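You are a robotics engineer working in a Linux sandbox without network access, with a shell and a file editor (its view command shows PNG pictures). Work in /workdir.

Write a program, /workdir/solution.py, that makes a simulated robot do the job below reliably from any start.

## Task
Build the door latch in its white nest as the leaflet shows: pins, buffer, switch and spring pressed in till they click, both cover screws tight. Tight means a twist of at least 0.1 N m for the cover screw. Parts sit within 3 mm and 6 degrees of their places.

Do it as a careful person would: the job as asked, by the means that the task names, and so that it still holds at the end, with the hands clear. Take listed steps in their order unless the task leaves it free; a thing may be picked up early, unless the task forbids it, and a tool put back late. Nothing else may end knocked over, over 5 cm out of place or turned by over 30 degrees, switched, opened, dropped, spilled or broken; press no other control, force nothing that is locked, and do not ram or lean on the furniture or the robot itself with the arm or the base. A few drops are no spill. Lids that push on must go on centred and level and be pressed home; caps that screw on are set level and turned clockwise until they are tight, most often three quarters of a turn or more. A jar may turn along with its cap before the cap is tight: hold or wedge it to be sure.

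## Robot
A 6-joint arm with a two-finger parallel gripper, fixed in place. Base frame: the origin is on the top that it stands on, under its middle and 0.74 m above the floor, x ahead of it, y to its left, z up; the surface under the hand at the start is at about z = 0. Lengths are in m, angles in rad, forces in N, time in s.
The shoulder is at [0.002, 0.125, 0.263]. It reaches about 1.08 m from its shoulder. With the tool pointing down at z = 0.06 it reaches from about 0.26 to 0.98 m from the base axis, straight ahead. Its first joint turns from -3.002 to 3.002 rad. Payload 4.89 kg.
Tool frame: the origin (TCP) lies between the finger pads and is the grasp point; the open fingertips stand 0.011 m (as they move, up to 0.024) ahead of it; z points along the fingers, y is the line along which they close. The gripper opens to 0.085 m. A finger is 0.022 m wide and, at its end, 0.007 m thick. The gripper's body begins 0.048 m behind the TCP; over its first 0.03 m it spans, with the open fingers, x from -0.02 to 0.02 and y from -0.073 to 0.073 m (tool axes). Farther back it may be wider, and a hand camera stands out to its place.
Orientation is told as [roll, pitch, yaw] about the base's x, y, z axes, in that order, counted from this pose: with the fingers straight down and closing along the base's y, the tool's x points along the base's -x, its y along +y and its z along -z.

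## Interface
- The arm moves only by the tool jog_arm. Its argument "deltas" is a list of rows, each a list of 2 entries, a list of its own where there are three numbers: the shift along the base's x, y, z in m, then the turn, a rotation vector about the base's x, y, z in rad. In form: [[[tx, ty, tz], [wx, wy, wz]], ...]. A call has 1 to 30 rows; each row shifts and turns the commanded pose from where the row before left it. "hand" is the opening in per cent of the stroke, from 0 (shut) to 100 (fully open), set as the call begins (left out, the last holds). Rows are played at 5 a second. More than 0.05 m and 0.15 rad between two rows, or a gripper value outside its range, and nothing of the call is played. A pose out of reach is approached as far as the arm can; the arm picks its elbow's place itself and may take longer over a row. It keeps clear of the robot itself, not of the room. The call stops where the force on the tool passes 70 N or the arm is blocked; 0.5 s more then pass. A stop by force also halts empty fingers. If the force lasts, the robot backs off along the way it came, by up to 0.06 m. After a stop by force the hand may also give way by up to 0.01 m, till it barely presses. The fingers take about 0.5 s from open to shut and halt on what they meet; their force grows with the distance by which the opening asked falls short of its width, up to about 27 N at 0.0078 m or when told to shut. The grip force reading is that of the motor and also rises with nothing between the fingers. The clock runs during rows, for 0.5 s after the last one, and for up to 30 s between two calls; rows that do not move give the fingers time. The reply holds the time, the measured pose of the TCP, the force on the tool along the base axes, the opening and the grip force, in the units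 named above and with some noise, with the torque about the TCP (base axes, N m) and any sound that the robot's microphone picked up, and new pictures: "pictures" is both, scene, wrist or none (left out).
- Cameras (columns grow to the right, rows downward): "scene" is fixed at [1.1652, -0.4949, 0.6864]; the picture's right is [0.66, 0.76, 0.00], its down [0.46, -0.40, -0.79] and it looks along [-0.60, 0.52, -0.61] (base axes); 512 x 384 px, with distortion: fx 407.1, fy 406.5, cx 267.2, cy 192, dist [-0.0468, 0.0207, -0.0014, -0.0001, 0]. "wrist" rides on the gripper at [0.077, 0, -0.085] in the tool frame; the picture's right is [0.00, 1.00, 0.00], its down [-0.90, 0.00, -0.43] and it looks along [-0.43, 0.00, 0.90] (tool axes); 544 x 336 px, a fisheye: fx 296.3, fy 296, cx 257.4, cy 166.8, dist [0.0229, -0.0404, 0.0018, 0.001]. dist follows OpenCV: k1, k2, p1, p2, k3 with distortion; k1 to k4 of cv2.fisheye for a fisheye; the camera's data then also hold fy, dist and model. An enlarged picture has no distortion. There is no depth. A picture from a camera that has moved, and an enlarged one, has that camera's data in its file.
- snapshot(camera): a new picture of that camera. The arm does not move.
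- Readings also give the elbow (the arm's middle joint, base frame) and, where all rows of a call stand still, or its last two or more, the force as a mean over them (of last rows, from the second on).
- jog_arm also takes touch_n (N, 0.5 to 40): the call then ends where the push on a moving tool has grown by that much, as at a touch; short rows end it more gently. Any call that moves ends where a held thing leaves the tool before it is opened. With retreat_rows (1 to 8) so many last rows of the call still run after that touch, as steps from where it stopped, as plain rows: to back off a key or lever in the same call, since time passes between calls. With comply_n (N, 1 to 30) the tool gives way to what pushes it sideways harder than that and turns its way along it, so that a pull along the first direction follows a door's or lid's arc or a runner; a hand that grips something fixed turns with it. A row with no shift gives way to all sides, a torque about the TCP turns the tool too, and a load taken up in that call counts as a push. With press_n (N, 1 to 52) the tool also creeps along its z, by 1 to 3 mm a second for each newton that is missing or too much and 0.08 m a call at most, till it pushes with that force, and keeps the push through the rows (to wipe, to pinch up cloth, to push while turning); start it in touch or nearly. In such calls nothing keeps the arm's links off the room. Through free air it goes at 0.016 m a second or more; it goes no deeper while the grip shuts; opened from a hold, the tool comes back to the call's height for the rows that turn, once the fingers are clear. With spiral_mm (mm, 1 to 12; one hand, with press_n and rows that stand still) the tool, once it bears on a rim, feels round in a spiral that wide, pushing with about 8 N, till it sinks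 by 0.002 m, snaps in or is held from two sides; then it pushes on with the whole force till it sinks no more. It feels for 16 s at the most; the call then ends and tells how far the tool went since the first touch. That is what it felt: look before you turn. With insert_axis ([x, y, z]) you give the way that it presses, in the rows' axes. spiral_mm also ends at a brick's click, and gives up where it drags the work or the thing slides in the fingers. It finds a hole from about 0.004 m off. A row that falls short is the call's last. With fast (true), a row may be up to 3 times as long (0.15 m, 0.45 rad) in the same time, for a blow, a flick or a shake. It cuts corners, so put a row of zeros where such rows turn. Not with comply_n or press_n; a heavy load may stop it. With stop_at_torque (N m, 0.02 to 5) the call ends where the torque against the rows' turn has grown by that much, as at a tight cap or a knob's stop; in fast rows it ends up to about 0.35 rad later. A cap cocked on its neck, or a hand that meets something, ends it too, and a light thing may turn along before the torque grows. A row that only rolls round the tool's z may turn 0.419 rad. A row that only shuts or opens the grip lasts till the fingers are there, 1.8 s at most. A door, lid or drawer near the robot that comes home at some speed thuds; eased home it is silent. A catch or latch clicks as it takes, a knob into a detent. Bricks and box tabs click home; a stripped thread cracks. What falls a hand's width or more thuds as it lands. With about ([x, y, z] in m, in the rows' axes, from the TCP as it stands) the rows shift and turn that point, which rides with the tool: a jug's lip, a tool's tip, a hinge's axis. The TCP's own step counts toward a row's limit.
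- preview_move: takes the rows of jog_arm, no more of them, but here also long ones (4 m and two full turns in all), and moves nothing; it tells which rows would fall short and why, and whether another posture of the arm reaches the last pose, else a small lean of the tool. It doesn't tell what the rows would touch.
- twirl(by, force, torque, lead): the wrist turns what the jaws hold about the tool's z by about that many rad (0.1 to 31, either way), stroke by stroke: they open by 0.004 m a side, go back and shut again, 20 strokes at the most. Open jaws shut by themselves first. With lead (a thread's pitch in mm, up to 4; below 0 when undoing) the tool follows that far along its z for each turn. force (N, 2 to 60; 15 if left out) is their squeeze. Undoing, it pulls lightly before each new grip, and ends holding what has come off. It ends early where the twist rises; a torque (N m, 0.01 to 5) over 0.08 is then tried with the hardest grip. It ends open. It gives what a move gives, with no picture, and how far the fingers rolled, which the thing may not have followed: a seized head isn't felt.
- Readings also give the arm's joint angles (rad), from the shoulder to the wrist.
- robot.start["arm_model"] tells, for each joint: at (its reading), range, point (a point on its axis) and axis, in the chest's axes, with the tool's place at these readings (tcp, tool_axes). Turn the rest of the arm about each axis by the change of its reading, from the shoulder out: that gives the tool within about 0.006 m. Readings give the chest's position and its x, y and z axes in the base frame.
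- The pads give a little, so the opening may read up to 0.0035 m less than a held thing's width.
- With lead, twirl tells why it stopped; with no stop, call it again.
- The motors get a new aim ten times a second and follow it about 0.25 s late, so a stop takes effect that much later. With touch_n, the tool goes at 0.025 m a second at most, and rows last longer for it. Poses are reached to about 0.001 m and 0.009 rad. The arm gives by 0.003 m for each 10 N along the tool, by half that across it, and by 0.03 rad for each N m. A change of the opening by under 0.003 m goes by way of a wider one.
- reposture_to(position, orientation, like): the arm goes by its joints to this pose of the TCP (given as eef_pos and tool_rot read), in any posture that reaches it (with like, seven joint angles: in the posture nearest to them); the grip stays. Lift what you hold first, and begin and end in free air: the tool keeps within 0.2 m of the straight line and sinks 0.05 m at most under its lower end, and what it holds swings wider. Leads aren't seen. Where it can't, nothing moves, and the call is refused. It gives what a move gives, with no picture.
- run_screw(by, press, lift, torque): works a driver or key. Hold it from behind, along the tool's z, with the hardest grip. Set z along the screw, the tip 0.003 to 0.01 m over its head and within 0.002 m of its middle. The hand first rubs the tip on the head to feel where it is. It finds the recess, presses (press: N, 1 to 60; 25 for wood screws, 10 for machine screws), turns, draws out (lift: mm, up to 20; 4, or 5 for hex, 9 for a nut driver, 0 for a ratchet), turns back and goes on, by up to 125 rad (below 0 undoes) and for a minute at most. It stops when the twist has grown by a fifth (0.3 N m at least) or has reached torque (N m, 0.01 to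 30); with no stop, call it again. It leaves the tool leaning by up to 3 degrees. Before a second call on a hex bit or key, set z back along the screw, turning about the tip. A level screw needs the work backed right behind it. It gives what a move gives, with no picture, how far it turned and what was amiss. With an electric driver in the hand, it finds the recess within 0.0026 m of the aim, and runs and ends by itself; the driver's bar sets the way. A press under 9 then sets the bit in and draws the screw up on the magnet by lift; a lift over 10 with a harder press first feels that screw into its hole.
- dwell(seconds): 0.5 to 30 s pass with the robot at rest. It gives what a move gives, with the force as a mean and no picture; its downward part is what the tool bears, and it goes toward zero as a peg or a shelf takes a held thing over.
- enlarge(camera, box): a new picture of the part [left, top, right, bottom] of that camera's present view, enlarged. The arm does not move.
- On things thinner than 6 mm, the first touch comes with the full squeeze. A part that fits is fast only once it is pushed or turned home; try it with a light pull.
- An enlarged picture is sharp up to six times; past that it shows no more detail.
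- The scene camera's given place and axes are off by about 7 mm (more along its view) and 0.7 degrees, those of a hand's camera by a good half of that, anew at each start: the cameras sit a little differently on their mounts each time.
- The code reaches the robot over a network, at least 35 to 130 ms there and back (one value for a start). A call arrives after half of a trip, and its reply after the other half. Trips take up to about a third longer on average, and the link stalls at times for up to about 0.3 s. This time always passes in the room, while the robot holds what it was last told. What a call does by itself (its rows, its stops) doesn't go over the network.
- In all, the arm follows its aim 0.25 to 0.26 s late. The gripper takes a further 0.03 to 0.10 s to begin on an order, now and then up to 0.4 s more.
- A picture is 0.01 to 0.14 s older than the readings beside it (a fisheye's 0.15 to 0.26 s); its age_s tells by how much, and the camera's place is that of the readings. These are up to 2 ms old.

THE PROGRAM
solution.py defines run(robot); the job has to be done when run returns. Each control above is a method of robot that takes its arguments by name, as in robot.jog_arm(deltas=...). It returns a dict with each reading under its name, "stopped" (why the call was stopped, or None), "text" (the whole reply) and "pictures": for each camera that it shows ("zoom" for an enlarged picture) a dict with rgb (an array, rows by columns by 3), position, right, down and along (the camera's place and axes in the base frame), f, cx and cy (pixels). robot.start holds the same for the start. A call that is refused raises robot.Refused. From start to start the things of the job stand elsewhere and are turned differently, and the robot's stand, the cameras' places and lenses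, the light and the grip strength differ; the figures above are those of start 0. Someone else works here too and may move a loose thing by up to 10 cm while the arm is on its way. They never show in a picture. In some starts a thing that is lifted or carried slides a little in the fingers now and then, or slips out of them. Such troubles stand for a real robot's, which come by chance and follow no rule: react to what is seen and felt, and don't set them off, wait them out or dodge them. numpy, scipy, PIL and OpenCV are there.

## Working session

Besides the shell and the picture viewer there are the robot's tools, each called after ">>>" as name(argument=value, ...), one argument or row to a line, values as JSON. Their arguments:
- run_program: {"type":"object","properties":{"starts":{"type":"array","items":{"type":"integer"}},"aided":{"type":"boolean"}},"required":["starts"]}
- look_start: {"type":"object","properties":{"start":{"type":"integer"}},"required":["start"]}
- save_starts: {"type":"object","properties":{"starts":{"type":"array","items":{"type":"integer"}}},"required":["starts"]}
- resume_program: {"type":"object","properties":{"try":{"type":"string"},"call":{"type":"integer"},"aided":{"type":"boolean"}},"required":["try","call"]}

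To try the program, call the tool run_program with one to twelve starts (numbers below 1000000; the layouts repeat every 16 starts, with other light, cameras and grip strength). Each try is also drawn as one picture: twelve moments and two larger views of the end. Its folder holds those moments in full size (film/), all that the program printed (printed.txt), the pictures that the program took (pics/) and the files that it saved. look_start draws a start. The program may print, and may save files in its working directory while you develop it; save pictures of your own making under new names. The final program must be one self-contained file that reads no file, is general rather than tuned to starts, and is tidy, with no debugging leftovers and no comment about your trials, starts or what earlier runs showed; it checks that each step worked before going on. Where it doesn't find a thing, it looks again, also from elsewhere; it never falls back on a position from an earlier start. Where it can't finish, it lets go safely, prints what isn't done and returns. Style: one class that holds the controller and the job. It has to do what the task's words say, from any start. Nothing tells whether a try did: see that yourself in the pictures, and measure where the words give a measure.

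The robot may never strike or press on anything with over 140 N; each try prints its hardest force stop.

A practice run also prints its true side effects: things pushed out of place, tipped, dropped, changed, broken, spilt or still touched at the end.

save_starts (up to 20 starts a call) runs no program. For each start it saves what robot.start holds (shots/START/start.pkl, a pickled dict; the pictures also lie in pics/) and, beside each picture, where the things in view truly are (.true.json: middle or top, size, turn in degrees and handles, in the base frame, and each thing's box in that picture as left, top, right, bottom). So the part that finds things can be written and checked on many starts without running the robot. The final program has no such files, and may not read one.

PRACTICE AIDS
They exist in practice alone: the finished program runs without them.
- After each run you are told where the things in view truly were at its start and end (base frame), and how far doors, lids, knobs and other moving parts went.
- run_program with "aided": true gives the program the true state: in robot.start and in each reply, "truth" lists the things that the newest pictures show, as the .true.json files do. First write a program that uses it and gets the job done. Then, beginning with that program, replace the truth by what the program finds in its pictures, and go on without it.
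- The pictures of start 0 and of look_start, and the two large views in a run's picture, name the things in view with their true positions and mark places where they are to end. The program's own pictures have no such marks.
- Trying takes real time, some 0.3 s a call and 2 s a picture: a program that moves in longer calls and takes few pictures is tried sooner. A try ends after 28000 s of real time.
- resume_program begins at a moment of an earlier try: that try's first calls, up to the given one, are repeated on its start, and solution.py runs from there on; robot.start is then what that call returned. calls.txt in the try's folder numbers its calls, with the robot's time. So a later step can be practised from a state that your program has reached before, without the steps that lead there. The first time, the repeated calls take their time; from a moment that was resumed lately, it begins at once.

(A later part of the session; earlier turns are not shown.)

```bash
cd /workdir && cat src/vision.py && cat src/dev.py && cat tmp/t.sh && cat tmp/rep.py 2>/dev/null || find . -name rep.py
```

```text
from geom import *

# ---------------------------------------------------------------------------
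# Pictures: projection, colours and the fit of a shape to a picture's edges.
# ---------------------------------------------------------------------------


REACHES = (2, 1.5, 1, 0.7, 0.5, 0.5)
ON_TABLE, LEANING = (3, 3, 0.05, 1e-4, 1e-4, 0.1), (4, 4, 4, 0.25, 0.25, 0.15)


def make_view(picture):
    """A picture with its camera; `img` is the square root of its light, which evens out contrast."""
    u, _, vt = np.linalg.svd(np.array([picture["right"], picture["down"], picture["along"]], float).T)
    cam = pose(np.array(picture["position"], float) * 1000)
    cam[:3, :3] = u @ vt
    rgb = np.ascontiguousarray(picture["rgb"], np.uint8)
    img = cv2.GaussianBlur(np.sqrt(rgb.astype(np.float32) + 8) * 16, (0, 0), 0.9)
    return Bag(rgb=rgb, img=img, cam=cam, f=np.array([picture["f"], picture.get("fy", picture["f"])]),
               c=np.array([picture["cx"], picture["cy"]]), model=picture.get("model"),
               dist=picture.get("dist"), tool=None, screens=[], free=np.ones(rgb.shape[:2], np.float32))


def project(view, points):
    local = apply(inv(view.cam), points)
    xy = local[..., :2] / np.maximum(local[..., 2:], 1.0)
    r = np.linalg.norm(xy, axis=-1, keepdims=True) + 1e-9
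    if view.model == "fisheye":
        t = np.arctan(r)
        xy = xy / r * t * (1 + sum(k * t ** (2 * i + 2) for i, k in enumerate(view.dist)))
    elif view.model == "radial":
        r = np.minimum(r, 1.2)
        xy = xy * (1 + view.dist[0] * r ** 2 + view.dist[1] * r ** 4)
    return xy * view.f + view.c


def on_plane(view, pixels, z):
    """Where the rays through these pixels of an enlarged picture meet the height z."""
    xy = (np.asarray(pixels, float) - view.c) / view.f
    rays = np.concatenate([xy, np.ones_like(xy[..., :1])], -1) @ view.cam[:3, :3].T
    return view.cam[:3, 3] + rays * (z - view.cam[2, 3]) / np.minimum(rays[..., 2:], -1e-3)


def pixels_per_mm(view, point):
    return view.f[0] / max(apply(inv(view.cam), point)[2], 1.0)


def in_picture(view, uv, margin=3):
    h, w = view.rgb.shape[:2]
    return (uv[..., 0] > margin) & (uv[..., 1] > margin) & (uv[..., 0] < w - 1 - margin) & (uv[..., 1] < h - 1 - margin)


def sample(image, uv):
    uv = uv.astype(np.float32)
    return cv2.remap(image, uv[..., 0], uv[..., 1], cv2.INTER_LINEAR, borderMode=cv2.BORDER_REPLICATE)


def plan_grid(origin, half_x, half_y, step):
    """Points in the x-y plane of the pose `origin`, as a picture's rows and columns."""
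    xs, ys = np.meshgrid(np.arange(-half_x, half_x + 1e-6, step), np.arange(-half_y, half_y + 1e-6, step))
    return apply(origin, np.dstack([xs, ys, np.zeros_like(xs)]))


def table_colour(views):
    return np.median(np.vstack([view.rgb[::4, ::4].reshape(-1, 3) for view in views]), 0)


def tones(view, grey):
    """Each pixel against the table, in logarithms: brightness, red over green and green over blue."""
    ratio = np.log((cv2.GaussianBlur(view.rgb.astype(np.float32), (0, 0), 0.8) + 4) / (grey + 4)).astype(np.float32)
    return np.dstack([ratio.mean(2), ratio[..., 0] - ratio[..., 1], ratio[..., 1] - ratio[..., 2]])


def likeness(tone, hue):
    """How near each pixel is to a hue, from 0 to 1; without a hue, to the warm white of nest and paper."""
    if hue is None:
        return np.interp(tone[..., 1] + tone[..., 2], (0, 0.06, 0.17, 0.25), (0, 1, 1, 0)) * np.interp(
            tone[..., 0], (-0.3, 0.25), (0, 1))
    return np.clip(1.5 - 2.2 * np.linalg.norm(tone[..., 1:] - hue, axis=2) / np.linalg.norm(hue), 0, 1)


def locate(maps, inner, outer, centre, span, step, yaws):
    """The pose on the table at which (view, measure) maps are high at the inner points and low at the outer."""
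    marks = np.vstack([inner, outer])
    weights = np.r_[np.full(len(inner), 1 / len(inner)), np.full(len(outer), -1 / len(outer))]
    reach, pad = int(span / step), int(np.linalg.norm(marks[:, :2], axis=1).max() / step) + 1
    layers = {}
    for z in set(marks[:, 2]):
        grid = plan_grid(flat(centre[0], centre[1], z), (reach + pad) * step, (reach + pad) * step, step)
        total, count = 0, 0
        for view, measure in maps:
            uv = project(view, grid)
            seen = in_picture(view, uv)
            total, count = total + sample(measure.astype(np.float32), uv) * seen, count + seen
        layers[z] = total / (count + 0.7)
    best, size = (-np.inf, None), 2 * reach + 1
    for yaw in yaws:
        cells = np.round(apply(flat(0, 0, 0, yaw), marks)[:, :2] / step).astype(int) + pad
        score = sum(w * layers[z][i:i + size, j:j + size] for (j, i), z, w in zip(cells, marks[:, 2], weights))
        i, j = np.unravel_index(score.argmax(), score.shape)
        if score[i, j] > best[0]:
            best = (score[i, j], flat(centre[0] + (j - reach) * step, centre[1] + (i - reach) * step, 0, yaw))
    return best


def patch(half_x, half_y, z):
    """Points all over a level rectangle."""
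    return np.array([(x, y, z) for x in np.linspace(-half_x, half_x, 7) for y in np.linspace(-half_y, half_y, 5)])


def rim(half_x, half_y, z):
    """Points round a level rectangle."""
    points = patch(half_x, half_y, z)
    return points[(np.abs(points[:, :2]) > (0.99 * half_x, 0.99 * half_y)).any(1)]


def find_edges(view, uv, normals, reach):
    """The offset along each normal of the likeliest edge within reach (pixels), and its strength."""
    steps = np.arange(-int(reach) - 2, int(reach) + 3)
    line = uv[:, None] + normals[:, None] * steps[:, None]
    aside = normals[:, None, ::-1] * (2, -2)
    profile = (sample(view.img, line) + sample(view.img, line + aside) + sample(view.img, line - aside)) / 3
    slope = np.linalg.norm(profile[:, 2:] - profile[:, :-2], axis=2) / 2
    peaks = (slope[:, 1:-1] >= slope[:, :-2]) & (slope[:, 1:-1] > slope[:, 2:])
    merit = peaks * np.sqrt(slope[:, 1:-1]) * np.exp(-0.5 * (steps[2:-2] / (0.6 * reach)) ** 2)
    rows, best = np.arange(len(uv)), merit.argmax(1) + 1
    a, b, c = slope[rows, best - 1], slope[rows, best], slope[rows, best + 1]
    offset = steps[best + 1] + np.clip(0.5 * (a - c) / np.minimum(a - 2 * b + c, -1e-6), -0.5, 0.5)
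    along = np.linalg.norm(sample(view.img, (uv + normals * offset[:, None])[:, None] + aside / 2)
                           - sample(view.img, (uv + normals * offset[:, None])[:, None] - aside / 2), axis=2)[:, 0] / 2
    return offset, np.maximum(b - along, 0) * (merit.max(1) > 0)


def edge_terms(view, shape, where, reach, others=()):
    """For each visible edge sample: its place, its misfit in mm, the misfit's gradient and its weight."""
    points, tangents, outline = visible_edges(shape, where, view.cam[:3, 3], [*others, *view.screens])
    points = apply(where, points)
    uv = project(view, points)
    run = project(view, points + 0.3 * tangents @ where[:3, :3].T) - uv
    scale = pixels_per_mm(view, apply(where, shape.middle))
    keep = in_picture(view, uv) & (np.linalg.norm(run, axis=1) > 0.05 * scale)
    if keep.sum() < 8:
        return None
    points, uv, normals, outline = points[keep], uv[keep], unit(run[keep])[:, ::-1] * (-1, 1), outline[keep]
    reach_px = max(2.5, reach * scale)
    offset, strength = find_edges(view, uv, normals, reach_px)
    gradient = np.stack([np.sum((project(view, points + step) - uv) * normals, 1) for step in np.eye(3) * 0.1], 1) * 10
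    clear = np.clip((strength - 0.7) / 3, 0, 1)
    weight = clear * np.where(outline, 1, 0.5) / (1 + (offset / (0.4 * reach_px)) ** 2) ** 2
    noise = max(0.8, 0.15 * scale) / scale
    agrees = np.clip((strength - 0.5) / 1.5, 0, 1) * (np.abs(offset) < max(1.3, 0.4 * scale))
    return Bag(points=points, misfit=offset / scale, gradient=gradient / scale, agrees=agrees, outline=outline,
               weight=weight / noise ** 2 * min(1, 60 / len(weight)))


def motion_terms(terms, axes):
    """How the misfits change with a small shift and turn in the frame `axes`."""
    rotation = axes[:3, :3]
    return np.hstack([terms.gradient @ rotation, np.cross(terms.points - axes[:3, 3], terms.gradient) @ rotation])


def nudge(where, axes, step):
    return axes @ pose(step[:3], step[3:]) @ inv(axes) @ where


def fit(shape, where, views, slack, reaches=REACHES, axes=None, others=(), anchor=None):
    """Moves a shape onto the pictures' edges; gives its pose, the share of its edges that agree and their weight.

    `slack` tells how far it may shift along and turn about the `axes` (the base's if none) from `anchor`."""
    anchor = where if anchor is None else anchor
    frame = np.eye(4) if axes is None else axes.copy()
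    stiffness = 1 / np.square(slack)
    found = []
    for reach in reaches:
        frame[:3, 3] = apply(where, shape.middle)
        away = np.r_[frame[:3, 3] - apply(anchor, shape.middle), rotvec(where @ inv(anchor))]
        normal, rhs = np.diag(stiffness), -stiffness * (away.reshape(2, 3) @ frame[:3, :3]).ravel()
        found = [t for t in (edge_terms(view, shape, where, reach, others) for view in views) if t]
        for terms in found:
            jacobian = motion_terms(terms, frame)
            normal += jacobian.T @ (jacobian * terms.weight[:, None])
            rhs += jacobian.T @ (terms.weight * terms.misfit)
        where = nudge(where, frame, np.linalg.solve(normal, rhs))
    lengths = np.concatenate([[], *(np.where(t.outline, 1, 0.4) for t in found)]) * shape.spacing
    if lengths.sum() < 0.4 * shape.radius:
        return Bag(where=where, agreement=0.0, evidence=-99.0)
    agreement = float(np.concatenate([t.agrees for t in found]) @ lengths / lengths.sum())
    return Bag(where=where, agreement=agreement, evidence=(agreement - 0.45) * lengths.sum() / len(found))


def shaken(shape, where, views, pivots, others=()):
    """The best fit that comes of turning a shape about these of its points, by less and less, and fitting it again."""
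    dice, best = np.random.default_rng(0), Bag(where=where, evidence=-np.inf)
    for spread in np.linspace(0.2, 0.04, 7):
        poses = [turned(best.where, dice.normal(0, spread, 3), apply(best.where, pivot)) for pivot in dice.choice(pivots, 10)]
        reaches = (shape.radius / 8, shape.radius / 12, 3, 2.5, 2, 1.5, 1, 0.7, 0.5)
        best = max([best] + [fit(shape, start, views, LEANING, reaches, others=others) for start in [best.where] + poses],
                   key=lambda item: item.evidence)
    return best


def fit_with_camera(shape, where, views, mount, given, slack):
    """Fits a shape and the hand camera's mount together; gives both and the share of edges that agree."""
    anchor = where
    stiffness = 1 / np.square(np.r_[slack, 6, 6, 6, 0.012, 0.012, 0.012])
    for reach in (15, 12, 10, 8, 6, 4, 3, 2, 1.5, 1.5, 1, 1):
        frame, off = pose(apply(where, shape.middle)), inv(given) @ mount
        away = np.r_[frame[:3, 3] - apply(anchor, shape.middle), rotvec(where @ inv(anchor)), off[:3, 3], rotvec(off)]
        normal, rhs, agrees = np.diag(stiffness), -stiffness * away, [0.0]
        for view in views:
            view.cam = view.tool @ mount
            terms = edge_terms(view, shape, where, reach)
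            if terms:
                jacobian = np.hstack([motion_terms(terms, frame), -motion_terms(terms, view.cam)])
                normal += jacobian.T @ (jacobian * terms.weight[:, None])
                rhs += jacobian.T @ (terms.weight * terms.misfit)
                agrees += list(terms.agrees)
        step = np.linalg.solve(normal, rhs)
        where, mount = nudge(where, frame, step[:6]), mount @ pose(step[6:9], step[9:])
    return Bag(where=where, mount=mount, agreement=float(np.mean(agrees)))


def edge_field(view, grid):
    """How clear an edge is at each point of a grid, times the cosine and sine of twice its direction."""
    uv = project(view, grid)
    scale = pixels_per_mm(view, grid.mean((0, 1))) * np.linalg.norm(grid[0, 1] - grid[0, 0])
    plan = sample(cv2.GaussianBlur(view.img, (0, 0), 0.4 * scale), uv)
    gx, gy = cv2.Sobel(plan, cv2.CV_32F, 1, 0) / 8, cv2.Sobel(plan, cv2.CV_32F, 0, 1) / 8
    xx, yy, xy = (gx * gx).sum(2), (gy * gy).sum(2), (gx * gy).sum(2)
    strength = np.sqrt(xx + yy)
    ridge = np.clip(2.5 * (strength / (cv2.GaussianBlur(strength, (0, 0), 2.5) + 0.5) - 0.8), 0, 1)
    clear = np.clip((strength - 0.8) / 4, 0, 1) * ridge * in_picture(view, uv) * sample(view.free, uv) / (xx + yy + 1e-6)
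    return cv2.GaussianBlur(np.dstack([clear * (xx - yy), clear * 2 * xy]).astype(np.float32), (0, 0), 0.8)


def match(shape, poses, views, centre, span, step, level=None):
    """Slides a shape in each of its poses over the table, up to `span` from the centre.

    Gives the best place of each pose with its score, best first.  With a level, only the edges at that
    height count, which look the same from everywhere."""
    poses = [shifted(p, (np.asarray(centre) - apply(p, shape.middle)) * (1, 1, 0)) for p in poses]
    height = apply(poses[0], shape.middle)[2] if level is None else level
    reach, size = int(span / step), int(shape.radius * (1.5 if level is None else 1.05) / step) + 2
    grid = plan_grid(flat(centre[0], centre[1], height), (reach + size) * step, (reach + size) * step, step)
    fields = [edge_field(view, grid) for view in views]
    found = []
    for where in poses:
        score = np.zeros((2 * reach + 1, 2 * reach + 1), np.float32)
        for view, field in zip(views, fields):
            eye = view.cam[:3, 3]
            if level is None:
                points, tangents, outline = visible_edges(shape, where, eye)
            else:
                chosen = shape.sharp & (np.abs(apply(where, shape.points)[:, 2] - level) < 0.5)
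                points, tangents, outline = shape.points[chosen], shape.tangents[chosen], chosen[chosen]
            ends = apply(where, np.array([points, points + 0.3 * tangents]))
            ends = (eye + (ends - eye) * (height - eye[2]) / (ends[..., 2:] - eye[2]))[..., :2]
            run = ends[1] - ends[0]
            weight = np.where(outline, 1, 0.5) * np.linalg.norm(run, axis=1)
            twice = 2 * np.arctan2(run[:, 1], run[:, 0])
            cells = np.clip(np.round((ends[0] - centre[:2]) / step).astype(int) + size, 0, 2 * size)
            template = np.zeros((2 * size + 1, 2 * size + 1, 2), np.float32)
            np.add.at(template, (cells[:, 1], cells[:, 0]),
                      -np.column_stack([np.cos(twice), np.sin(twice)]) * (weight / weight.sum())[:, None])
            score += cv2.matchTemplate(field, template, cv2.TM_CCORR) / len(views)
        i, j = np.unravel_index(score.argmax(), score.shape)
        found.append((float(score[i, j]), shifted(where, ((j - reach) * step, (i - reach) * step, 0))))
    return sorted(found, key=lambda item: -item[0])


def spun(rest, count):
    """A resting pose turned to `count` headings."""
    return [flat(0, 0, 0, yaw) @ rest for yaw in np.arange(count) * 2 * np.pi / count]


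def silhouette(view, shape, where, margin):
    """The pixels that a shape covers, and those within `margin` mm of it."""
    mask = np.zeros(view.rgb.shape[:2], np.uint8)
    for piece in shape.pieces:
        low, high = (apply(where, np.column_stack([piece.outline, np.full(len(piece.outline), z)]))
                     for z in (piece.low, piece.high))
        depth = apply(inv(view.cam), np.vstack([low, high]))[:, 2]
        if depth.max() > 30:
            low, high = (np.clip(project(view, p), -20000, 20000).round().astype(np.int32) for p in (low, high))
            for face in [low, high, *np.stack([low, np.roll(low, 1, 0), np.roll(high, 1, 0), high], 1)]:
                cv2.fillPoly(mask, [face], 1)
    scale = view.f[0] / np.linalg.norm(apply(where, shape.middle) - view.cam[:3, 3])
    return cv2.distanceTransform(1 - mask, cv2.DIST_L2, 3) <= margin * scale


def drawn_edges(view, shape, where, margin):
    """The pixels within `margin` mm of the edges that a shape shows."""
    mask = np.ones(view.rgb.shape[:2], np.uint8)
    uv = project(view, apply(where, visible_edges(shape, where, view.cam[:3, 3])[0]))
    columns, rows = uv[in_picture(view, uv, 0)].round().astype(int).T
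    mask[rows, columns] = 0
    return cv2.distanceTransform(mask, cv2.DIST_L2, 3) <= margin * pixels_per_mm(view, apply(where, shape.middle))


def busy_spots(view):
    """The places with much fine detail in the free part of a picture, as (strength, pixel); shadows have little."""
    scale = pixels_per_mm(view, on_plane(view, np.array(view.rgb.shape[1::-1]) / 2, 0))
    light = np.log(view.rgb.astype(np.float32).mean(2) + 20)
    fine, coarse = (cv2.GaussianBlur(light * view.free, (0, 0), mm * scale)
                    / (cv2.GaussianBlur(view.free, (0, 0), mm * scale) + 1e-6) for mm in (0.7, 1.8))
    detail = fine - coarse
    strength = np.sqrt(cv2.GaussianBlur(detail ** 2 * view.free, (0, 0), 3.5 * scale))
    peaks = strength == cv2.dilate(strength, np.ones((int(14 * scale) | 1,) * 2, np.uint8))
    return [(strength[i, j], np.array([j, i])) for i, j in np.argwhere(peaks & (strength > 0.025))]
import pickle,time,traceback,os
class Spy:
    def __init__(s,robot):
        s.r=robot; s.start=robot.start; s.Refused=robot.Refused; s.n=0; s.f=open('trace.txt','w'); s.truth=robot.start.get('truth'); s.clock=0; s.calls=[]
    def say(s,*a):
        s.f.write(f'[{s.n} {s.clock:.0f}s] '+' '.join(str(x) for x in a)+'\n'); s.f.flush()
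    def __getattr__(s,name):
        def call(**k):
            r=getattr(s.r,name)(**k); s.n+=1; s.clock=r.get('clock',s.clock)
            if r.get('truth'): s.truth=r['truth']
            skip=('clock','eef_pos','tool_rot','ft_force','torque','width','grasp_force','joint angles','elbow','chest','mean force','joints allow','stops so far')
            extra=[l for l in r['text'].split('\n') if l and not l.startswith(skip)] if name not in('enlarge','snapshot') else []
            s.calls.append((s.n,name,k,{a:b for a,b in r.items() if a not in('pictures','truth')}))
            if extra or r.get('stopped'): s.say('   ',name,{a:(round(b,2) if isinstance(b,float) else b) for a,b in k.items() if a not in('deltas','hand')},'|',' / '.join(extra)[:300],'F',r.get('ft_force'),'w',r.get('width'))
            return r
        return call
def fmt(m):
    return ' '.join(f'{x:.2f}' for x in m[:3,3])+' /'+' '.join(f'{x:.1f}' for x in np.degrees(rotvec(m)))+';'
class Dev(LatchBuilder):
    def __init__(s,robot):
        s.spy=Spy(robot); s.say=s.spy.say; s.views=[]; s.t0=time.time(); s.tag=''; s.marks={}
        s.resumed=robot.start.get('clock',9)>1
        if s.resumed:
            L=pickle.load(open(RESUME[0],'rb')); s.spy.start=L['start']; s.spy.n=RESUME[1]
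        LatchBuilder.__init__(s,s.spy)
        if s.resumed:
            S=L['marks'][RESUME[1]]
            for k,v in pickle.loads(S['all']).items(): setattr(s,k,v)
            s.mount=S['mount']
            for t in [*s.fixed.values(),*s.loose,*s.built]+([s.held] if s.held else []): t.shape=s.shapes[t.kind]
            s.jog([],settle=1)
    def look(s,*a,**k):
        v=LatchBuilder.look(s,*a,**k)
        s.views.append(dict(n=s.spy.n,tag=s.tag,jpg=cv2.imencode('.png',v.rgb)[1],cam=v.cam,tool=v.tool,f=v.f,c=v.c,width=s.held.width if s.held else s.width,truth=s.spy.truth,held=s.held and (s.held.kind,s.held.where.copy())))
        return v
    def state(s):
        things=[*s.fixed.values(),*s.loose,*s.built]+([s.held] if s.held else [])
        for t in things: t.shape=None
        blob=pickle.dumps({k:v for k,v in vars(s).items() if k not in('spy','say','views','t0','marks','robot','shapes','rests','reply','resumed','hand_picture')})
        for t in things: t.shape=s.shapes[t.kind]
        return dict(all=blob,mount=s.mount,given=s.given_mount,arm=s.arm,grey=s.grey,fixed={k:t.where for k,t in s.fixed.items()},loose=[(t.kind,t.where,t.agreement,t.sure) for t in s.loose],built=[(t.kind,t.where) for t in s.built],n=s.spy.n)
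    def mark(s,name):
        s.marks[s.spy.n]=s.state(); s.say('MARK',name,f'real {time.time()-s.t0:.0f} cpu {time.process_time():.0f}')
    def save(s):
        pickle.dump(dict(views=s.views,marks=s.marks,state=s.state(),start=s.robot.start,calls=s.spy.calls),open('log.pkl','wb'))
    def world(s):
        return ' '.join(f"{t.kind}:{t.agreement:.2f}{'!' if t.sure else ''}"+(f"(t{np.degrees(angle_between(t.where[:3,2],UP)):.0f})" if t.where[2,2]<0.99 else '') for t in s.loose)
    def true(s,kind,near):
        name={'driver':'screwdriver'}.get(kind,kind)
        T=[t for t in s.spy.truth or [] if name in t['name']]
        if not T: return None
        t=min(T,key=lambda t:np.linalg.norm(np.array(t['centre'])[:2]*1000-near[:2]))
        return {k:t[k] for k in t if k in('centre','foot_top_z','yaw','tilt')}
def logged(name,before=None,after=None):
    def f(s,*a,**k):
        t=time.process_time(); b=before(s,*a,**k) if before else ''
        try: r=getattr(LatchBuilder,name)(s,*a,**k)
        except Unfinished as e:
            s.say(name,'UNFINISHED',e); raise
        except Slipped as e:
            s.say(name,'SLIPPED',e.args[0].round(),fmt(s.tool)); raise
        s.say(name,*(after(s,r,b,*a,**k) if after else [r]),f'cpu{time.process_time()-t:.0f}' if time.process_time()-t>1.5 else '')
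        return r
    setattr(Dev,name,f)
def tip(s): return fmt(s.tool@s.held.where) if s.held else 'EMPTY'
logged('survey',after=lambda s,r,b:[fmt(s.fixed['nest'].where),list(s.fixed),s.world()])
logged('search',lambda s,*a:s.mark('search'),after=lambda s,r,b,kind,near,effort:[kind,effort,s.world()])
logged('reconsider',after=lambda s,r,b,thing,views:[thing.kind,len(views),round(thing.agreement,2),'->',round(r.agreement,2),fmt(r.where)])
logged('find',lambda s,kind,d:s.mark('find '+kind),lambda s,r,b,kind,d:[kind,fmt(r.where),round(r.agreement,2),f't{np.degrees(angle_between(r.where[:3,2],UP)):.0f}',s.true(kind,r.where[:3,3])])
logged('plan',after=lambda s,p,b,part,targets,o,short=0:[part.kind,len(targets),p and (round(float(p.cost),1),fmt(p.hold.tool),p.opening)])
logged('pick',after=lambda s,r,b,part,plan:[r,round(s.width,1)])
logged('close_on',after=lambda s,r,b,kind,grasp,hold:[r,round(s.width,1),hold.width,fmt(inv(grasp)@s.tool)])
logged('look_at_hold',lambda s,**k:s.held.where.copy(),lambda s,r,w,**k:[fmt(pose(-w[:3,3])@s.held.where@inv(w)@pose(w[:3,3])),round(r,2)])
logged('lower',after=lambda s,r,b,step,target:[r,s.held and fmt(inv(target)@s.tool@s.held.where),s.force,s.clicked])
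logged('press_home',after=lambda s,r,b,*a:[round(r,2),s.clicked])
logged('inspect',after=lambda s,r,b,kind,target,heights:[r is not None and fmt(inv(target)@r),s.true(kind,target[:3,3])])
for n in 'set_in restage set_down put_aside take_driver return_driver drive sits'.split(): logged(n)
logged('free_turn',after=lambda s,r,b,t:[fmt(r[0]),round(r[1],2)])
logged('find_block',after=lambda s,r,b:[r,'tool' in s.fixed and (fmt(s.fixed['tool'].where),s.true('driver',s.fixed['tool'].where[:3,3]))])
logged('gauge_tip',after=lambda s,r,b,spot:[fmt(s.held.where)])
logged('engage',after=lambda s,r,b,first,level:[round(r,2),'level',round(level,2),fmt(inv(first)@s.tool@s.held.where),s.force])
logged('stroke',after=lambda s,r,b,first,span:[r,fmt(inv(first)@s.tool@s.held.where),round(s.swept(first),2),round(s.twist(),3),s.force])
logged('install',after=lambda s,r,b,step:['DONE',step.kind,f'real {time.time()-s.t0:.0f} cpu {time.process_time():.0f}'])
_travel=LatchBuilder.travel
def travel(s,goal):
    r=_travel(s,goal)
    if not r: s.say('travel failed',fmt(goal))
    return r
Dev.travel=travel
def move(s,goal,tolerance=0.7):
    n=s.spy.n; r=LatchBuilder.move(s,goal,tolerance)
    if s.spy.n-n>7 or not r: s.say('move',r,s.spy.n-n,tolerance)
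    return r
Dev.move=move
#!/bin/bash
/workdir/tmp/tr.sh $1 $2 $3 ${4:-170} | grep -v "^\[[0-9]* [0-9]*s\]  .*TOUCH" | grep -v "MARK\|sits True\|set_in True\|engage\|stroke False" | sed "s/{centre: //; s/foot_top_z/z/; s/np.float64//g"
import sys; sys.path.insert(0,'/workdir/tmp')
from fk import *
def getviews(b,L,lo,hi):
    out=[]
    for v in views(L):
        if lo<=v.n<=hi:
            v.cam=v.tool@b.mount; v.tone=tones(v,b.grey)
            v.screens=[(b.shapes["finger"], v.tool @ flat(0, 0, 0, side) @ flat(0, v.width / 2, tip_reach(v.width)) @ LEAFLET_UP) for side in (0, np.pi)]
            out.append(v)
    return out
def show(ims,name,cols=4,size=400):
    ims=[cv2.resize(i,(size,size)) for i in ims]
    while len(ims)%cols: ims.append(np.zeros_like(ims[0]))
    cv2.imwrite(name,np.vstack([np.hstack(ims[i:i+cols]) for i in range(0,len(ims),cols)])[...,::-1])
def world(b): return ' '.join(f"{t.kind}:{t.agreement:.2f}{'!' if t.sure else ''}@{t.where[0,3]:.0f},{t.where[1,3]:.0f}"+(f"(t{np.degrees(angle_between(t.where[:3,2],UP)):.0f})" if t.where[2,2]<0.99 else '') for t in b.loose)
def overlay(v,items,c=None,r=None):
    """items: (shape,where,colour); crop of r mm round c"""
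    k=3; im=v.rgb
    if c is not None:
        u=project(v,np.array(c,float)); R=max(int(r*pixels_per_mm(v,np.array(c,float))),10); k=500/(2*R)
        M=np.array([[k,0,250-k*u[0]],[0,k,250-k*u[1]]]); im=cv2.warpAffine(im,M,(500,500),flags=cv2.INTER_CUBIC)
    else:
        k=500/len(im); M=np.array([[k,0,0],[0,k,0]]); im=cv2.warpAffine(im,M,(500,500),flags=cv2.INTER_AREA)
    im=np.clip((im/255.)**0.75*255,0,255).astype(np.uint8)
    for sh,w,col in items:
        for u in project(v,apply(w,visible_edges(sh,w,v.cam[:3,3])[0]))@M[:,:2].T+M[:,2]: cv2.circle(im,(int(u[0]),int(u[1])),1,col,-1)
    return im
```

```bash
cd /workdir && cat src/parts.py
```

```text
from vision import *

# ---------------------------------------------------------------------------
# The kit.  Each part's frame is parallel to the latch's when the part is in place.
# ---------------------------------------------------------------------------

NEST_TOP = 20
PLATE = 3.9
DOWELS = ((-52, -28), (52, -30))
PIVOTS = ((-26, -8), (28, 10))
POSTS = ((-52, 28), (52, 28))
TRAY_TOP, BUSH_TOP, BLOCK_TOP = 14, 26, 70
COVER_TOP, HEAD_TOP, THREAD, PITCH, RECESS = 25.8, 30, 6, 1, 2.4
TIP_IN_BLOCK = 6
TRAY_HOLES = ((-64, 23, 4.4), (-64, -23, 4.4), (-20, 23, 3.6), (-20, -23, 3.6), (36, -23, 3.6))
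BUSHES = ((24, 23), (62, 23))
LEAFLET_UP = pose(turn=np.full(3, 2 * np.pi / 3 / np.sqrt(3)))
BUFFER_HOLE, SWITCH_HOLE, SPRING_HOLE = (0, 17), (-28, 23), (50, -14)


def kit_shapes():
    stub = [(1.9, 0), (2.7, 0.8), (2.7, 3.75)]
    plate = [(-65, -36), (-59, -42), (-14, -42), (-7, -31), (-7, -4), (0, 0), (7, -4), (7, -36), (12, -42),
             (59, -42), (65, -36), (65, 36), (59, 42), (-59, 42), (-65, 36)]
    holes = ([(*p, 4.15) for p in DOWELS] + [(*p, 3.95) for p in PIVOTS]
             + [(*p, 3.1) for p in (BUFFER_HOLE, SWITCH_HOLE, SPRING_HOLE)])
    cover = [(-61, 33), (-58, 36), (58, 36), (61, 33), (61, 19), (40, -1), (20, -1), (12, 3), (-8, 3),
             (-17, -18), (-36, -18), (-61, 19)]
    claw = [(2, 15.8), (33, 15.8), (37.8, 11.8), (37.8, 5.2), (20, 5.2), (16.7, -1), (20, -7.2), (40.3, -7.2),
            (40.3, -14.8), (38.2, -16.8), (2, -16.8)] + ring(0, 0, 14.8, 250, 110, 11)
    pawl = [(-11.7, -4), (-11.6, -36.9), (-19.4, -36.9), (-19.4, -41), (-16.5, -44.6), (-3, -44.6), (0, -42),
            (0, -15.7)] + ring(0, 0, 10.8, -36, 160, 14)
    lever = [(-3.4, 9.3), (1.6, 9.6), (49.1, -15.4), (53.9, -20.3), (51.9, -28.2), (44, -31), (3.9, -12.9),
             (-1.1, -28.9), (-8.1, -30.8), (-12, -27.8), (-9.9, 0), (-8.1, 5.7)]
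    pad = [(-11, -38), (11, -38)] + ring(7, -4, 4, 0, 90, 5) + ring(-7, -4, 4, 90, 180, 5)
    backing = [(0, -6), (12, -6), (14, -10), (14, -38), (18, -43), (31, -46), (62, -92), (0, -92)]
    links = [(0, -39), (13, -39), (14, -92), (0, -92)]

    def tabs(x):
        return [piece for side in (-1, 1) for piece in (
            block(*sorted((side * x, side * (x + 22))), -11.7, 11.7, 0, 3.5),
            lathe(side * (x + 12), 0, [(4.7, 3.5), (4.7, 6.5)]))]

    return {
        "nest": solid(block(-78, 78, -55, 55, 0, 17.8), block(-75, 75, -52, 52, 0, NEST_TOP, seen=False), *tabs(78),
                      *[lathe(*p, [(3.95, NEST_TOP), (3.95, 26.7), (2, 29.6)]) for p in DOWELS], spacing=1.5),
        "tray": solid(block(-84, 84, -44, 44, 0, TRAY_TOP, TRAY_HOLES), *tabs(84),
                      *[lathe(*p, [(4.5, TRAY_TOP), (4.5, BUSH_TOP)], 3.2) for p in BUSHES], spacing=1.5),
        "tool": solid(block(-52.5, 52.5, -35, 35, 0, BLOCK_TOP), block(-21, 21, -21, 21, 100, 226),
                      block(-16, 16, -32, 32, BLOCK_TOP, 114, seen=False), spacing=4),
        "block": solid(block(-52.5, 52.5, -35, 35, 0, BLOCK_TOP, [(0, 0, 5.3)]), spacing=2),
        "driver": solid(lathe(0, 0, [(0.5, 0), (2.7, 4), (2.7, 13), (3.4, 13.5), (3.4, 45)]),
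                        block(-21.35, 21.35, -13, 13, 125.1, 189.45), block(-20.5, 20.5, -20.5, 20.5, 110, 220, seen=False),
                        block(-4.5, 4.5, -31.5, 31.5, 98, 106, seen=False), spacing=1.5),
        "finger": solid(block(0, 6.8, -38, 0, -11, 11), prism(backing, -8, 8), prism(links, -18, 18), spacing=3),
        "stand": solid(block(-150, 150, -230, 150, 0, 85), lathe(60, 0, [(76, 85), (60, 330)]), spacing=6),
        "leaflet": solid(prism([(-96.5, 0), (96.5, 0), (38.5, 265)], -210, 210), spacing=5),
        "frame": solid(prism(plate, 0, PLATE, holes), block(-34, 34, 38.6, 42, PLATE, 20.1),
                       *[lathe(*p, [(6.5, PLATE), (6.5, 23)], 3.25) for p in POSTS],
                       *[lathe(*p, [(4, PLATE), (4, 5), (2.8, 5.8)]) for p in ((-13, -20), (22, -25))], spacing=1.3),
        "pin": solid(lathe(0, 0, [(2.8, 0), (3.8, 1), (3.8, 3.7), (7, 3.7), (7, 5.7), (5, 5.7), (5, 20.6),
                                  (3.55, 22.4), (3.55, 26.3), (2, 29.2)]), spacing=0.6),
        "buffer": solid(lathe(0, 0, stub + [(7.5, 3.75), (7.5, 15.75), (6, 17.75)]), spacing=0.6),
        "switch": solid(lathe(0, 0, stub), block(-10.75, 10.75, -4.75, 4.75, 3.8, 16.4),
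                        block(-1.8, 3.8, -11.7, -4.75, 7.9, 13.4),
                        *[block(x - 1.4, x + 1.4, 4.75, 8.9, 8.7, 9.5) for x in (-7, 0, 7)], spacing=0.7),
        "spring": solid(lathe(0, 0, stub), block(-4.8, 4.8, -5.8, 5.8, 4.1, 15.8),
                        block(-21.4, -19.3, -5.8, 5.8, 4, 16), block(-19.3, -4.8, -4, 4, 6.3, 14.3, seen=False),
                        spacing=0.7),
        "claw": solid(prism(claw, 0, 9.85, [(0, 0, 5.35)]), lathe(0, 0, [(9, 9.85), (9, 16.1)], 5.35)),
        "pawl": solid(prism(pawl, 0, 9.85, [(0, 0, 5.45)]), lathe(-5.9, -24, [(2.5, 9.85), (2.5, 14.7), (1.2, 15.9)])),
        "lever": solid(prism(lever, 0, 5.75, [(0, 0, 5.35), (-6, -24, 3.1)]),
                       lathe(46, -23.2, [(6, 5.75), (6, 18.7), (5.3, 19.6)])),
        "cover": solid(prism(cover, 0, 2.8, [(*p, 3.6) for p in POSTS] + [(*p, 4) for p in PIVOTS]),
                       block(-19.8, 11.8, 14.3, 19.8, 2.8, 16.6), spacing=1.3),
        "screw": solid(lathe(0, 0, [(2.2, 0), (2.9, 0.8), (2.9, 12), (5.5, 12), (5.5, 14.5), (4.2, 16)]), spacing=0.5),
    }


def grip(point, angles, width, cost=0.0, foot=None):
    """A way to hold a part: a point just under the top of the gripped faces and the headings of the closing line.

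    `foot` is the height at which the same faces can be held from below."""
    return Bag(point=point, angles=np.radians(angles), width=width, cost=cost, foot=foot)


ALONG_X, ALONG_Y, ALL_ROUND = (0, 180), (90, 270), range(0, 360, 20)
GRIPS = {
    "frame": [grip((0, 40.3, 14.5), ALONG_Y, 3.4)] + [grip((*p, 20), ALL_ROUND, 13, 12) for p in POSTS],
    "pin": [grip((0, 0, 18), (90,), 10)],
    "buffer": [grip((0, 0, 13.5), (90,), 15, foot=6.5)],
    "switch": [grip((1, -3.5, 11.3), ALONG_Y, 16.5, 3), grip((0, 0, 12.5), ALONG_X, 21.5, foot=7)],
    "spring": [grip((0, 0, 14), ALONG_Y, 11.6, foot=7), grip((-8.3, 0, 13.5), ALONG_X, 26.2, 6, foot=7)],
    "claw": [grip((0, 0, 15.3), ALL_ROUND, 18), grip((12, -0.5, 7.5), ALONG_Y, 32.6, 2, foot=2.5)],
    "pawl": [grip((0, 0, 7.5), (-20, -12, 160, 168), 21.6, foot=2.5), grip((-5.8, -26, 7.5), ALONG_X, 11.6, 1, foot=2.5),
             grip((-5.9, -24, 13.5), ALL_ROUND, 5, 6)],
    "lever": [grip((24, -12.1, 4), (64, 244), 17.4, foot=2), grip((46, -23.2, 16), ALL_ROUND, 12, 6)],
    "cover": [grip((-4, 17.05, 14), ALONG_Y, 5.5), grip((-4, 17.05, 14), ALONG_X, 31.6, 6)],
    "screw": [grip((0, 0, 14.5), (90,), 11), grip((0, 0, 7), (90,), 5.8, 15, foot=4)],
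}
HUES = {"pawl": (0.22, 0.75), "lever": (-0.5, -0.46), "switch": (0.85, 0.03), "spring": (-0.48, 0.27),
        "tray": (0.12, 0.19), "block": (0.28, 0.34), "tool": (1.07, 0.09)}
FACES = {"frame": PLATE, "cover": 2.8, "claw": 9.85, "pawl": 9.85, "lever": 5.75}
SHANKS = {"pin": (3.8, 3.7), "buffer": (2.7, 3.75), "screw": (2.9, 12)}
SMALL = ("switch", "spring", "buffer", "pin", "screw")


def step(kind, place, entry, taken, top, straddle=0.0, clicks=False, yaw=0.0, push=6.0, short=0.0):
    """A step of the leaflet: a part and its place on the frame.

    `entry` above that place it first meets its guide, and below `taken` the guide has it.  It is lowered
    with the force `push`; the fingers must have room round it down to `short` above its place.
    `top` is where the fingertips, `straddle` apart, can press on it."""
    return Bag(kind=kind, seat=flat(*place, np.radians(yaw)), entry=entry, taken=taken, top=top, straddle=straddle,
               clicks=clicks, push=push, short=short)


STEPS = [
    step("frame", (0, 0, 0), 9.6, 4.5, (0, 12, PLATE), push=4),
    *[step("pin", (*pivot, 0.2), 3.7, 2.4, (0, 0, 29.2), clicks=True) for pivot in PIVOTS],
    step("buffer", (*BUFFER_HOLE, 0.2), 3.7, 2.4, (0, 0, 17.75), clicks=True),
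    step("switch", (*SWITCH_HOLE, 0.2), 3.7, 2.7, (0, 0, 16.4), clicks=True, short=12),
    step("spring", (*SPRING_HOLE, 0.2), 3.7, 2.4, (0, 0, 15.8), clicks=True),
    step("claw", (*PIVOTS[0], 6), 23.4, 8, (0, 0, 16.1), 13, push=4, short=5),
    step("pawl", (*PIVOTS[1], 6), 23.4, 7.5, (0, 0, 9.85), 13, yaw=-1, push=4, short=6.5),
    step("lever", (*PIVOTS[1], 16), 13.4, 3.5, (0, 0, 5.75), 13, push=4),
    step("cover", (0, 0, 23), 6.4, 2.5, (-4, 17, 16.6), push=4),
    *[step("screw", (*post, 14 + THREAD), 5.8, 1.5, (0, 0, 16), push=4) for post in POSTS],
]

# ---------------------------------------------------------------------------
# The hand.
# ---------------------------------------------------------------------------

FINGERS_DOWN = np.diag([-1.0, 1.0, -1.0, 1.0])
STROKE = 85.0
POLE = np.array([[-88.0, -176.0, 0.0, 25.0]])  # x, y, z and radius of the pole on the robot's stand


def tip_reach(opening):
    """How far the fingertips stand ahead of the tool's origin."""
    return np.sqrt(57.5 ** 2 - (opening / 2 - 5.5) ** 2) - 33.3


def hand_boxes(inner, outer):
    """Boxes (low, high, margin) round the hand's half at y > 0 while it opens from inner to outer."""
    tip = tip_reach(inner)
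    return [(np.array(low, float), np.array(high, float), margin) for low, high, margin in (
        ((-11, inner / 2, -30), (11, outer / 2 + 7, tip), 0),
        ((-7.5, inner / 2, -30), (7.5, outer / 2 + 14, tip - 4.5), 0),
        ((-14, inner / 2, -48), (14, outer / 2 + 40, tip - 34), 1),
        ((-20, 0, -80), (20, 73, -48), 2),
        ((-42, 0, -200), (42, 62, -78), 2),
        ((20, 0, -115), (100, 26, -68), 2))]


def hold_at(point, angle, width, pitch, depth, side=0.0, cost=0.0, spare=4.5, slack=2.5):
    """The tool's pose, in a thing's frame, with its fingertips `depth` past a point and `side` beside it.

    The fingers should shut to within `slack` of the width, and open by `spare` to let go."""
    tail = pose(turn=(0, pitch, 0)) @ FINGERS_DOWN @ pose((side, 0, depth - tip_reach(width)))
    return Bag(tool=flat(*point, angle - np.pi / 2) @ tail, width=width, cost=cost, spare=spare, slack=slack)


@functools.cache
def holds(kind):
    """All the ways to hold a part by a pair of its faces, the best first."""
    found = []
    for grip, pitch, depth, side in itertools.product(
            GRIPS[kind], np.radians((0, 10, -10, 20, -20, 30, -30, 45, -45, 60, -60, 75, -75, 90, -90)),
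            (9, 7, 5, 4, 3, 2, 1.2, 0.5), (0, 4, -4, 8, -8)):
        cost = grip.cost + 8 * abs(pitch) + 4 * np.exp(-depth / 2.5) + (side / 6) ** 2 - depth / 20
        for angle in grip.angles:
            found.append(hold_at(grip.point, angle, grip.width, pitch, depth, side, cost))
            if grip.foot:
                found.append(hold_at((*grip.point[:2], grip.foot), angle, grip.width, pitch + np.pi, depth, side, cost + 20))
    return sorted(found, key=lambda hold: hold.cost)


def rough_holds(part):
    """Pinches of a part just as it lies, whatever faces they meet; the narrow and deep ones first."""
    centre, cloud = apply(part.where, part.shape.centre), apply(part.where, part.shape.cloud)
    found = []
    for angle, pitch, depth, side in itertools.product(
            np.radians(range(0, 360, 15)), np.radians((0, 20, -20, 40, 60)), (6, 3, 0, -3), (0, 8, -8)):
        tips = hold_at(centre, angle, 0, pitch, depth + tip_reach(0), side).tool
        met = apply(inv(tips), cloud)
        met = met[(np.abs(met[:, 0]) < 11.5) & (met[:, 2] < 0.5)]
        if len(met) > 9 and np.ptp(met[:, 1]) < 70 and met[:, 2].min() < -3:
            width, middle = np.ptp(met[:, 1]), centre + (met[:, 1].min() + met[:, 1].max()) / 2 * tips[:3, 1]
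            cost = width / 3 + 4 * abs(pitch) + (side / 6) ** 2 - depth / 2
            found.append(hold_at(middle, angle, width, pitch, depth, side, cost, 9, width))
            found[-1].tool = inv(part.where) @ found[-1].tool
    return sorted(found, key=lambda hold: hold.cost)


def switch_holds():
    """The holds that fit between the switch's neighbours: the front halves of its ends between the pads' corners."""
    return [hold_at((0, 0, 11.2), angle, 21.5, 0, 0, side, spare=3.2) for angle, side in ((0, -11), (np.pi, 11))]


def driver_holds():
    """The ways to hold the screwdriver from behind; best are those from which the camera sees the bit."""
    return sorted((hold_at((0, 0, 192), angle, width, pitch, 22, cost=cost + max(-20 * pitch, 50 * pitch))
                   for angles, width, cost in ((ALONG_Y, 42, 0), (ALONG_X, 42.5, 20)) for angle in np.radians(angles)
                   for pitch in np.radians(range(-36, 37, 4))), key=lambda hold: hold.cost)
```

```bash
cd /workdir && cat src/geom.py | sed -n 1,285p | grep -v '^\s*$' | head -260
```

```text
import contextlib
import functools
import itertools
from types import SimpleNamespace as Bag
import cv2
import numpy as np
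from scipy.ndimage import binary_erosion
from scipy.spatial import ConvexHull, cKDTree
from scipy.spatial.transform import Rotation
# ---------------------------------------------------------------------------
# Poses.  Lengths are in mm throughout; a pose is a 4 x 4 matrix.
# ---------------------------------------------------------------------------
UP = np.array([0.0, 0.0, 1.0])
def pose(shift=(0, 0, 0), turn=(0, 0, 0)):
    """The pose with this shift and this rotation vector."""
    m = np.eye(4)
    m[:3, :3] = cv2.Rodrigues(np.array(turn, float))[0]
    m[:3, 3] = shift
    return m
def flat(x, y, z=0.0, yaw=0.0):
    return pose((x, y, z), (0, 0, yaw))
def inv(m):
    out = np.eye(4)
    out[:3, :3] = m[:3, :3].T
    out[:3, 3] = -m[:3, :3].T @ m[:3, 3]
    return out
def apply(m, points):
    return np.asarray(points, float) @ m[:3, :3].T + m[:3, 3]
def rotvec(m):
    return Rotation.from_matrix(m[:3, :3]).as_rotvec()
def unit(v):
    v = np.asarray(v, float)
    return v / np.maximum(np.linalg.norm(v, axis=-1, keepdims=True), 1e-9)
def wrap(angle):
    return (angle + np.pi) % (2 * np.pi) - np.pi
def heading(v):
    return np.arctan2(v[1], v[0])
def angle_between(a, b):
    return np.arccos(np.clip(unit(a) @ unit(b), -1, 1))
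def remoteness(a, b):
    """How far two poses are apart, with a radian counted as 100 mm."""
    return np.linalg.norm((a - b)[:3, 3]) + 100 * np.linalg.norm(rotvec(a @ inv(b)))
def shifted(m, shift):
    """The pose m, moved along the base's axes."""
    return pose(shift) @ m
def turned(m, turn, about):
    """The pose m, turned by a rotation vector (base axes) about a point."""
    return pose(about) @ pose(turn=turn) @ pose(-np.asarray(about, float)) @ m
# ---------------------------------------------------------------------------
# Shapes: solids made of prisms and turned pieces, with the edges they show.
# ---------------------------------------------------------------------------
FACETS = 32
def ring(x, y, radius, first=0.0, last=360.0, count=FACETS):
    angles = np.radians(np.linspace(first, last, count, endpoint=last - first != 360))
    return [(x + radius * np.cos(a), y + radius * np.sin(a)) for a in angles]
def prism(outline, low, high, holes=(), seen=True):
    """An upright prism with round holes (x, y, radius); unseen ones only hide others."""
    points = np.array(outline, float)
    if cv2.contourArea(points.astype(np.float32), True) < 0:
        points = points[::-1]
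    return Bag(outline=points, low=low, high=high, holes=holes, profile=None, seen=seen)
def block(x0, x1, y0, y1, low, high, holes=(), seen=True):
    return prism([(x0, y0), (x1, y0), (x1, y1), (x0, y1)], low, high, holes, seen)
def lathe(x, y, profile, bore=0.0):
    """A turned piece; its profile is a list of (radius, z) from the bottom up."""
    profile = np.array(profile, float)
    return Bag(outline=np.array(ring(x, y, profile[:, 0].max())), low=profile[0, 1], high=profile[-1, 1],
               holes=[(x, y, bore)] if bore else [], profile=profile, centre=(x, y), seen=True)
def piece_edges(piece):
    """The edges of one piece as (from, to, normal of one face, normal of the other)."""
    edges = []
    def band(lower, upper, below, above):
        """The faces between two loops; below and above are the next faces' normals."""
        sides = unit(np.cross(np.roll(lower, -1, 0) - lower, upper - lower))
        for i, side in enumerate(sides):
            j = (i + 1) % len(lower)
            edges.append((lower[i], upper[i], sides[i - 1], side))
            edges.append((lower[i], lower[j], np.broadcast_to(below, sides.shape)[i], side))
            if above is not None:
                edges.append((upper[i], upper[j], above, side))
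        return sides
    def loop(outline, z):
        return np.column_stack([outline, np.full(len(outline), z)])
    if piece.profile is None:
        band(loop(piece.outline, piece.low), loop(piece.outline, piece.high), -UP, UP)
    else:
        loops = [loop(ring(*piece.centre, radius), z) for radius, z in piece.profile]
        below = -UP
        for k in range(len(loops) - 1):
            below = band(loops[k], loops[k + 1], below, UP if k == len(loops) - 2 else None)
    for x, y, radius in piece.holes:
        outline = ring(x, y, radius)[::-1]
        band(loop(outline, piece.low), loop(outline, piece.high), -UP, UP)
    return edges
def height_maps(pieces, cell):
    """The lowest and highest z of the solid over each cell of a grid."""
    corners = np.vstack([p.outline for p in pieces])
    origin = corners.min(0) - 2
    nx, ny = np.ceil((corners.max(0) + 2 + cell - origin) / cell).astype(int)
    xs, ys = np.meshgrid(origin[0] + cell * np.arange(nx), origin[1] + cell * np.arange(ny))
    low, high = np.full((ny, nx), 1e3, np.float32), np.full((ny, nx), -1e3, np.float32)
    for piece in pieces:
        layers = []
        if piece.profile is None:
            mask = np.zeros((ny, nx), np.uint8)
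            cv2.fillPoly(mask, [np.round((piece.outline - origin) / cell * 16).astype(np.int32)], 1, shift=4)
            layers.append((cv2.erode(mask, np.ones((3, 3), np.uint8)) > 0, piece.low, piece.high))
        else:
            radii = np.hypot(xs - piece.centre[0], ys - piece.centre[1])
            for a, b in zip(piece.profile, piece.profile[1:]):
                layers += [(radii < r - cell, z, z) for r, z in np.linspace(a, b, 6)]
        for mask, bottom, top in layers:
            for x, y, radius in piece.holes:
                mask = mask & (np.hypot(xs - x, ys - y) > radius + cell)
            low[mask] = np.minimum(low[mask], bottom)
            high[mask] = np.maximum(high[mask], top)
    return origin, low, high
def solid(*pieces, spacing=1.0):
    """Joins pieces and samples their edges about every `spacing` mm."""
    cell = max(0.25, spacing / 6)
    origin, low, high = height_maps(pieces, cell)
    shape = Bag(origin=origin, cell=cell, spacing=spacing, low=low, high=high, pieces=pieces)
    rows, corners = [], []
    for piece in pieces:
        owed = 0.5
        for a, b, n1, n2 in piece_edges(piece):
            corners.append(a)
            share = np.linalg.norm(b - a) / spacing
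            count = int(owed + share)
            owed += share - count
            if piece.seen:
                rows += [np.r_[a + (b - a) * (k + 0.5) / count, unit(b - a), n1, n2] for k in range(count)]
    rows = np.array(rows)
    shape.points, shape.tangents, shape.n1, shape.n2 = (rows[:, k:k + 3] for k in (0, 3, 6, 9))
    shape.sharp = np.sum(shape.n1 * shape.n2, 1) < 0.85
    corners = np.array(corners)
    shape.hull = corners[ConvexHull(corners).vertices]
    shape.middle = (corners.min(0) + corners.max(0)) / 2
    shape.radius = np.linalg.norm(shape.hull - shape.middle, axis=1).max()
    step = max(1.0, 1.6 * spacing)
    lattice = np.stack(np.meshgrid(*[np.arange(a - step / 2, b + step, step)
                                     for a, b in zip(corners.min(0), corners.max(0))], indexing="ij"), -1)
    filled = inside(shape, lattice)
    shape.centre = lattice[filled].mean(0)
    cloud = np.vstack([shape.points, lattice[filled & ~binary_erosion(filled)]])
    shape.cloud = cloud[np.unique(np.floor(cloud / step), axis=0, return_index=True)[1]]
    shape.round = all(p.profile is not None and p.centre == (0, 0) for p in pieces)
    if shape.round:
        shape.centre[:2] = 0
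    return shape
def cells_of(shape, points):
    cells = np.round((points[..., :2] - shape.origin) / shape.cell).astype(int)
    return np.clip(cells[..., 1], 0, shape.low.shape[0] - 1), np.clip(cells[..., 0], 0, shape.low.shape[1] - 1)
def top_of(shape, points):
    return shape.high[cells_of(shape, points)]
def inside(shape, points):
    cells = cells_of(shape, points)
    return (points[..., 2] > shape.low[cells] + 0.1) & (points[..., 2] < shape.high[cells] - 0.1)
def overlap(shape, where, other, other_where):
    """The share of a shape that is inside another."""
    points = shape.cloud[::max(len(shape.cloud) // 300, 1)] * 0.8 + shape.centre * 0.2
    return inside(other, apply(inv(other_where) @ where, points)).mean()
RAY_STEPS = np.r_[0.4:3:0.4, 3:16:0.8, 16:70:1.5, 70:140:3]
def hidden(shape, points, eye):
    """Which points the shape hides from the eye (all in the shape's frame)."""
    rays, steps = unit(eye - points), RAY_STEPS[RAY_STEPS < max(70, 1.3 * shape.radius)]
    along = np.clip(np.sum((shape.middle - points) * rays, 1), 0, steps[-1])
    near = np.linalg.norm(points + along[:, None] * rays - shape.middle, axis=1) < shape.radius
    if near.any():
        near[near] = inside(shape, points[near, None] + rays[near, None] * steps[:, None]).any(1)
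    return near
def visible_edges(shape, where, eye, others=()):
    """The edge samples that an eye sees of a shape: points, tangents (shape's frame), on the outline."""
    local_eye = apply(inv(where), eye)
    rays = local_eye - shape.points
    front1, front2 = np.sum(shape.n1 * rays, 1) > 0, np.sum(shape.n2 * rays, 1) > 0
    outline = front1 != front2
    chosen = np.flatnonzero(outline | (front1 & front2 & shape.sharp))
    chosen = chosen[~hidden(shape, shape.points[chosen], local_eye)]
    for other, other_where in others:
        back = inv(other_where)
        chosen = chosen[~hidden(other, apply(back @ where, shape.points[chosen]), apply(back, eye))]
    return shape.points[chosen], shape.tangents[chosen], outline[chosen]
def lowest(shape, where):
    return apply(where, shape.hull)[:, 2].min()
def lying(shape, down):
    """The pose in which a shape touches the plane z = 0 with this direction of its own pointing down."""
    where = pose(turn=unit(np.cross(down, -UP) + (0, -1e-6, 0)) * angle_between(down, -UP))
    return shifted(where, -lowest(shape, where) * UP)
def resting_poses(shape):
    """The poses in which a shape can lie on the plane z = 0, the most upright first."""
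    planes = ConvexHull(shape.hull).equations
    feet = shape.centre - (planes[:, :3] @ shape.centre + planes[:, 3])[:, None] * planes[:, :3]
    downs = []
    for down in sorted(planes[(feet @ planes[:, :3].T + planes[:, 3]).max(1) < 0.01, :3], key=lambda n: n[2]):
        down = np.array([-np.hypot(*down[:2]), 0, down[2]]) if shape.round else down
        if all(angle_between(down, other) > 0.12 for other in downs):
            downs.append(down)
    return [lying(shape, down) for down in downs]
def tumbled_poses(shape, count=44):
    """Poses of a shape on the plane z = 0 that lean evenly in all ways."""
    heights, sides = np.linspace(-1, 1, count), np.arange(count) * np.pi * (3 - np.sqrt(5))
    return [lying(shape, np.r_[np.sqrt(1 - z * z) * np.array([np.cos(a), np.sin(a)]), z]) for z, a in zip(heights, sides)]
def box_gap(points, low, high):
    """The distance from a box to the nearest of the points."""
    outside = np.maximum(np.maximum(low - points[:, :3], points[:, :3] - high), 0)
    return np.min(np.sqrt(np.einsum("ij,ij->i", outside, outside)) - points[:, 3], initial=99.0)
def line_gap(points, a, b):
    """The distance from the line between a and b to the nearest of the points."""
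    rays = points[:, :3] - a
    rays -= np.clip(rays @ (b - a) / max((b - a) @ (b - a), 1e-9), 0, 1)[:, None] * (b - a)
    return np.min(np.linalg.norm(rays, axis=1) - points[:, 3], initial=999.0)
```

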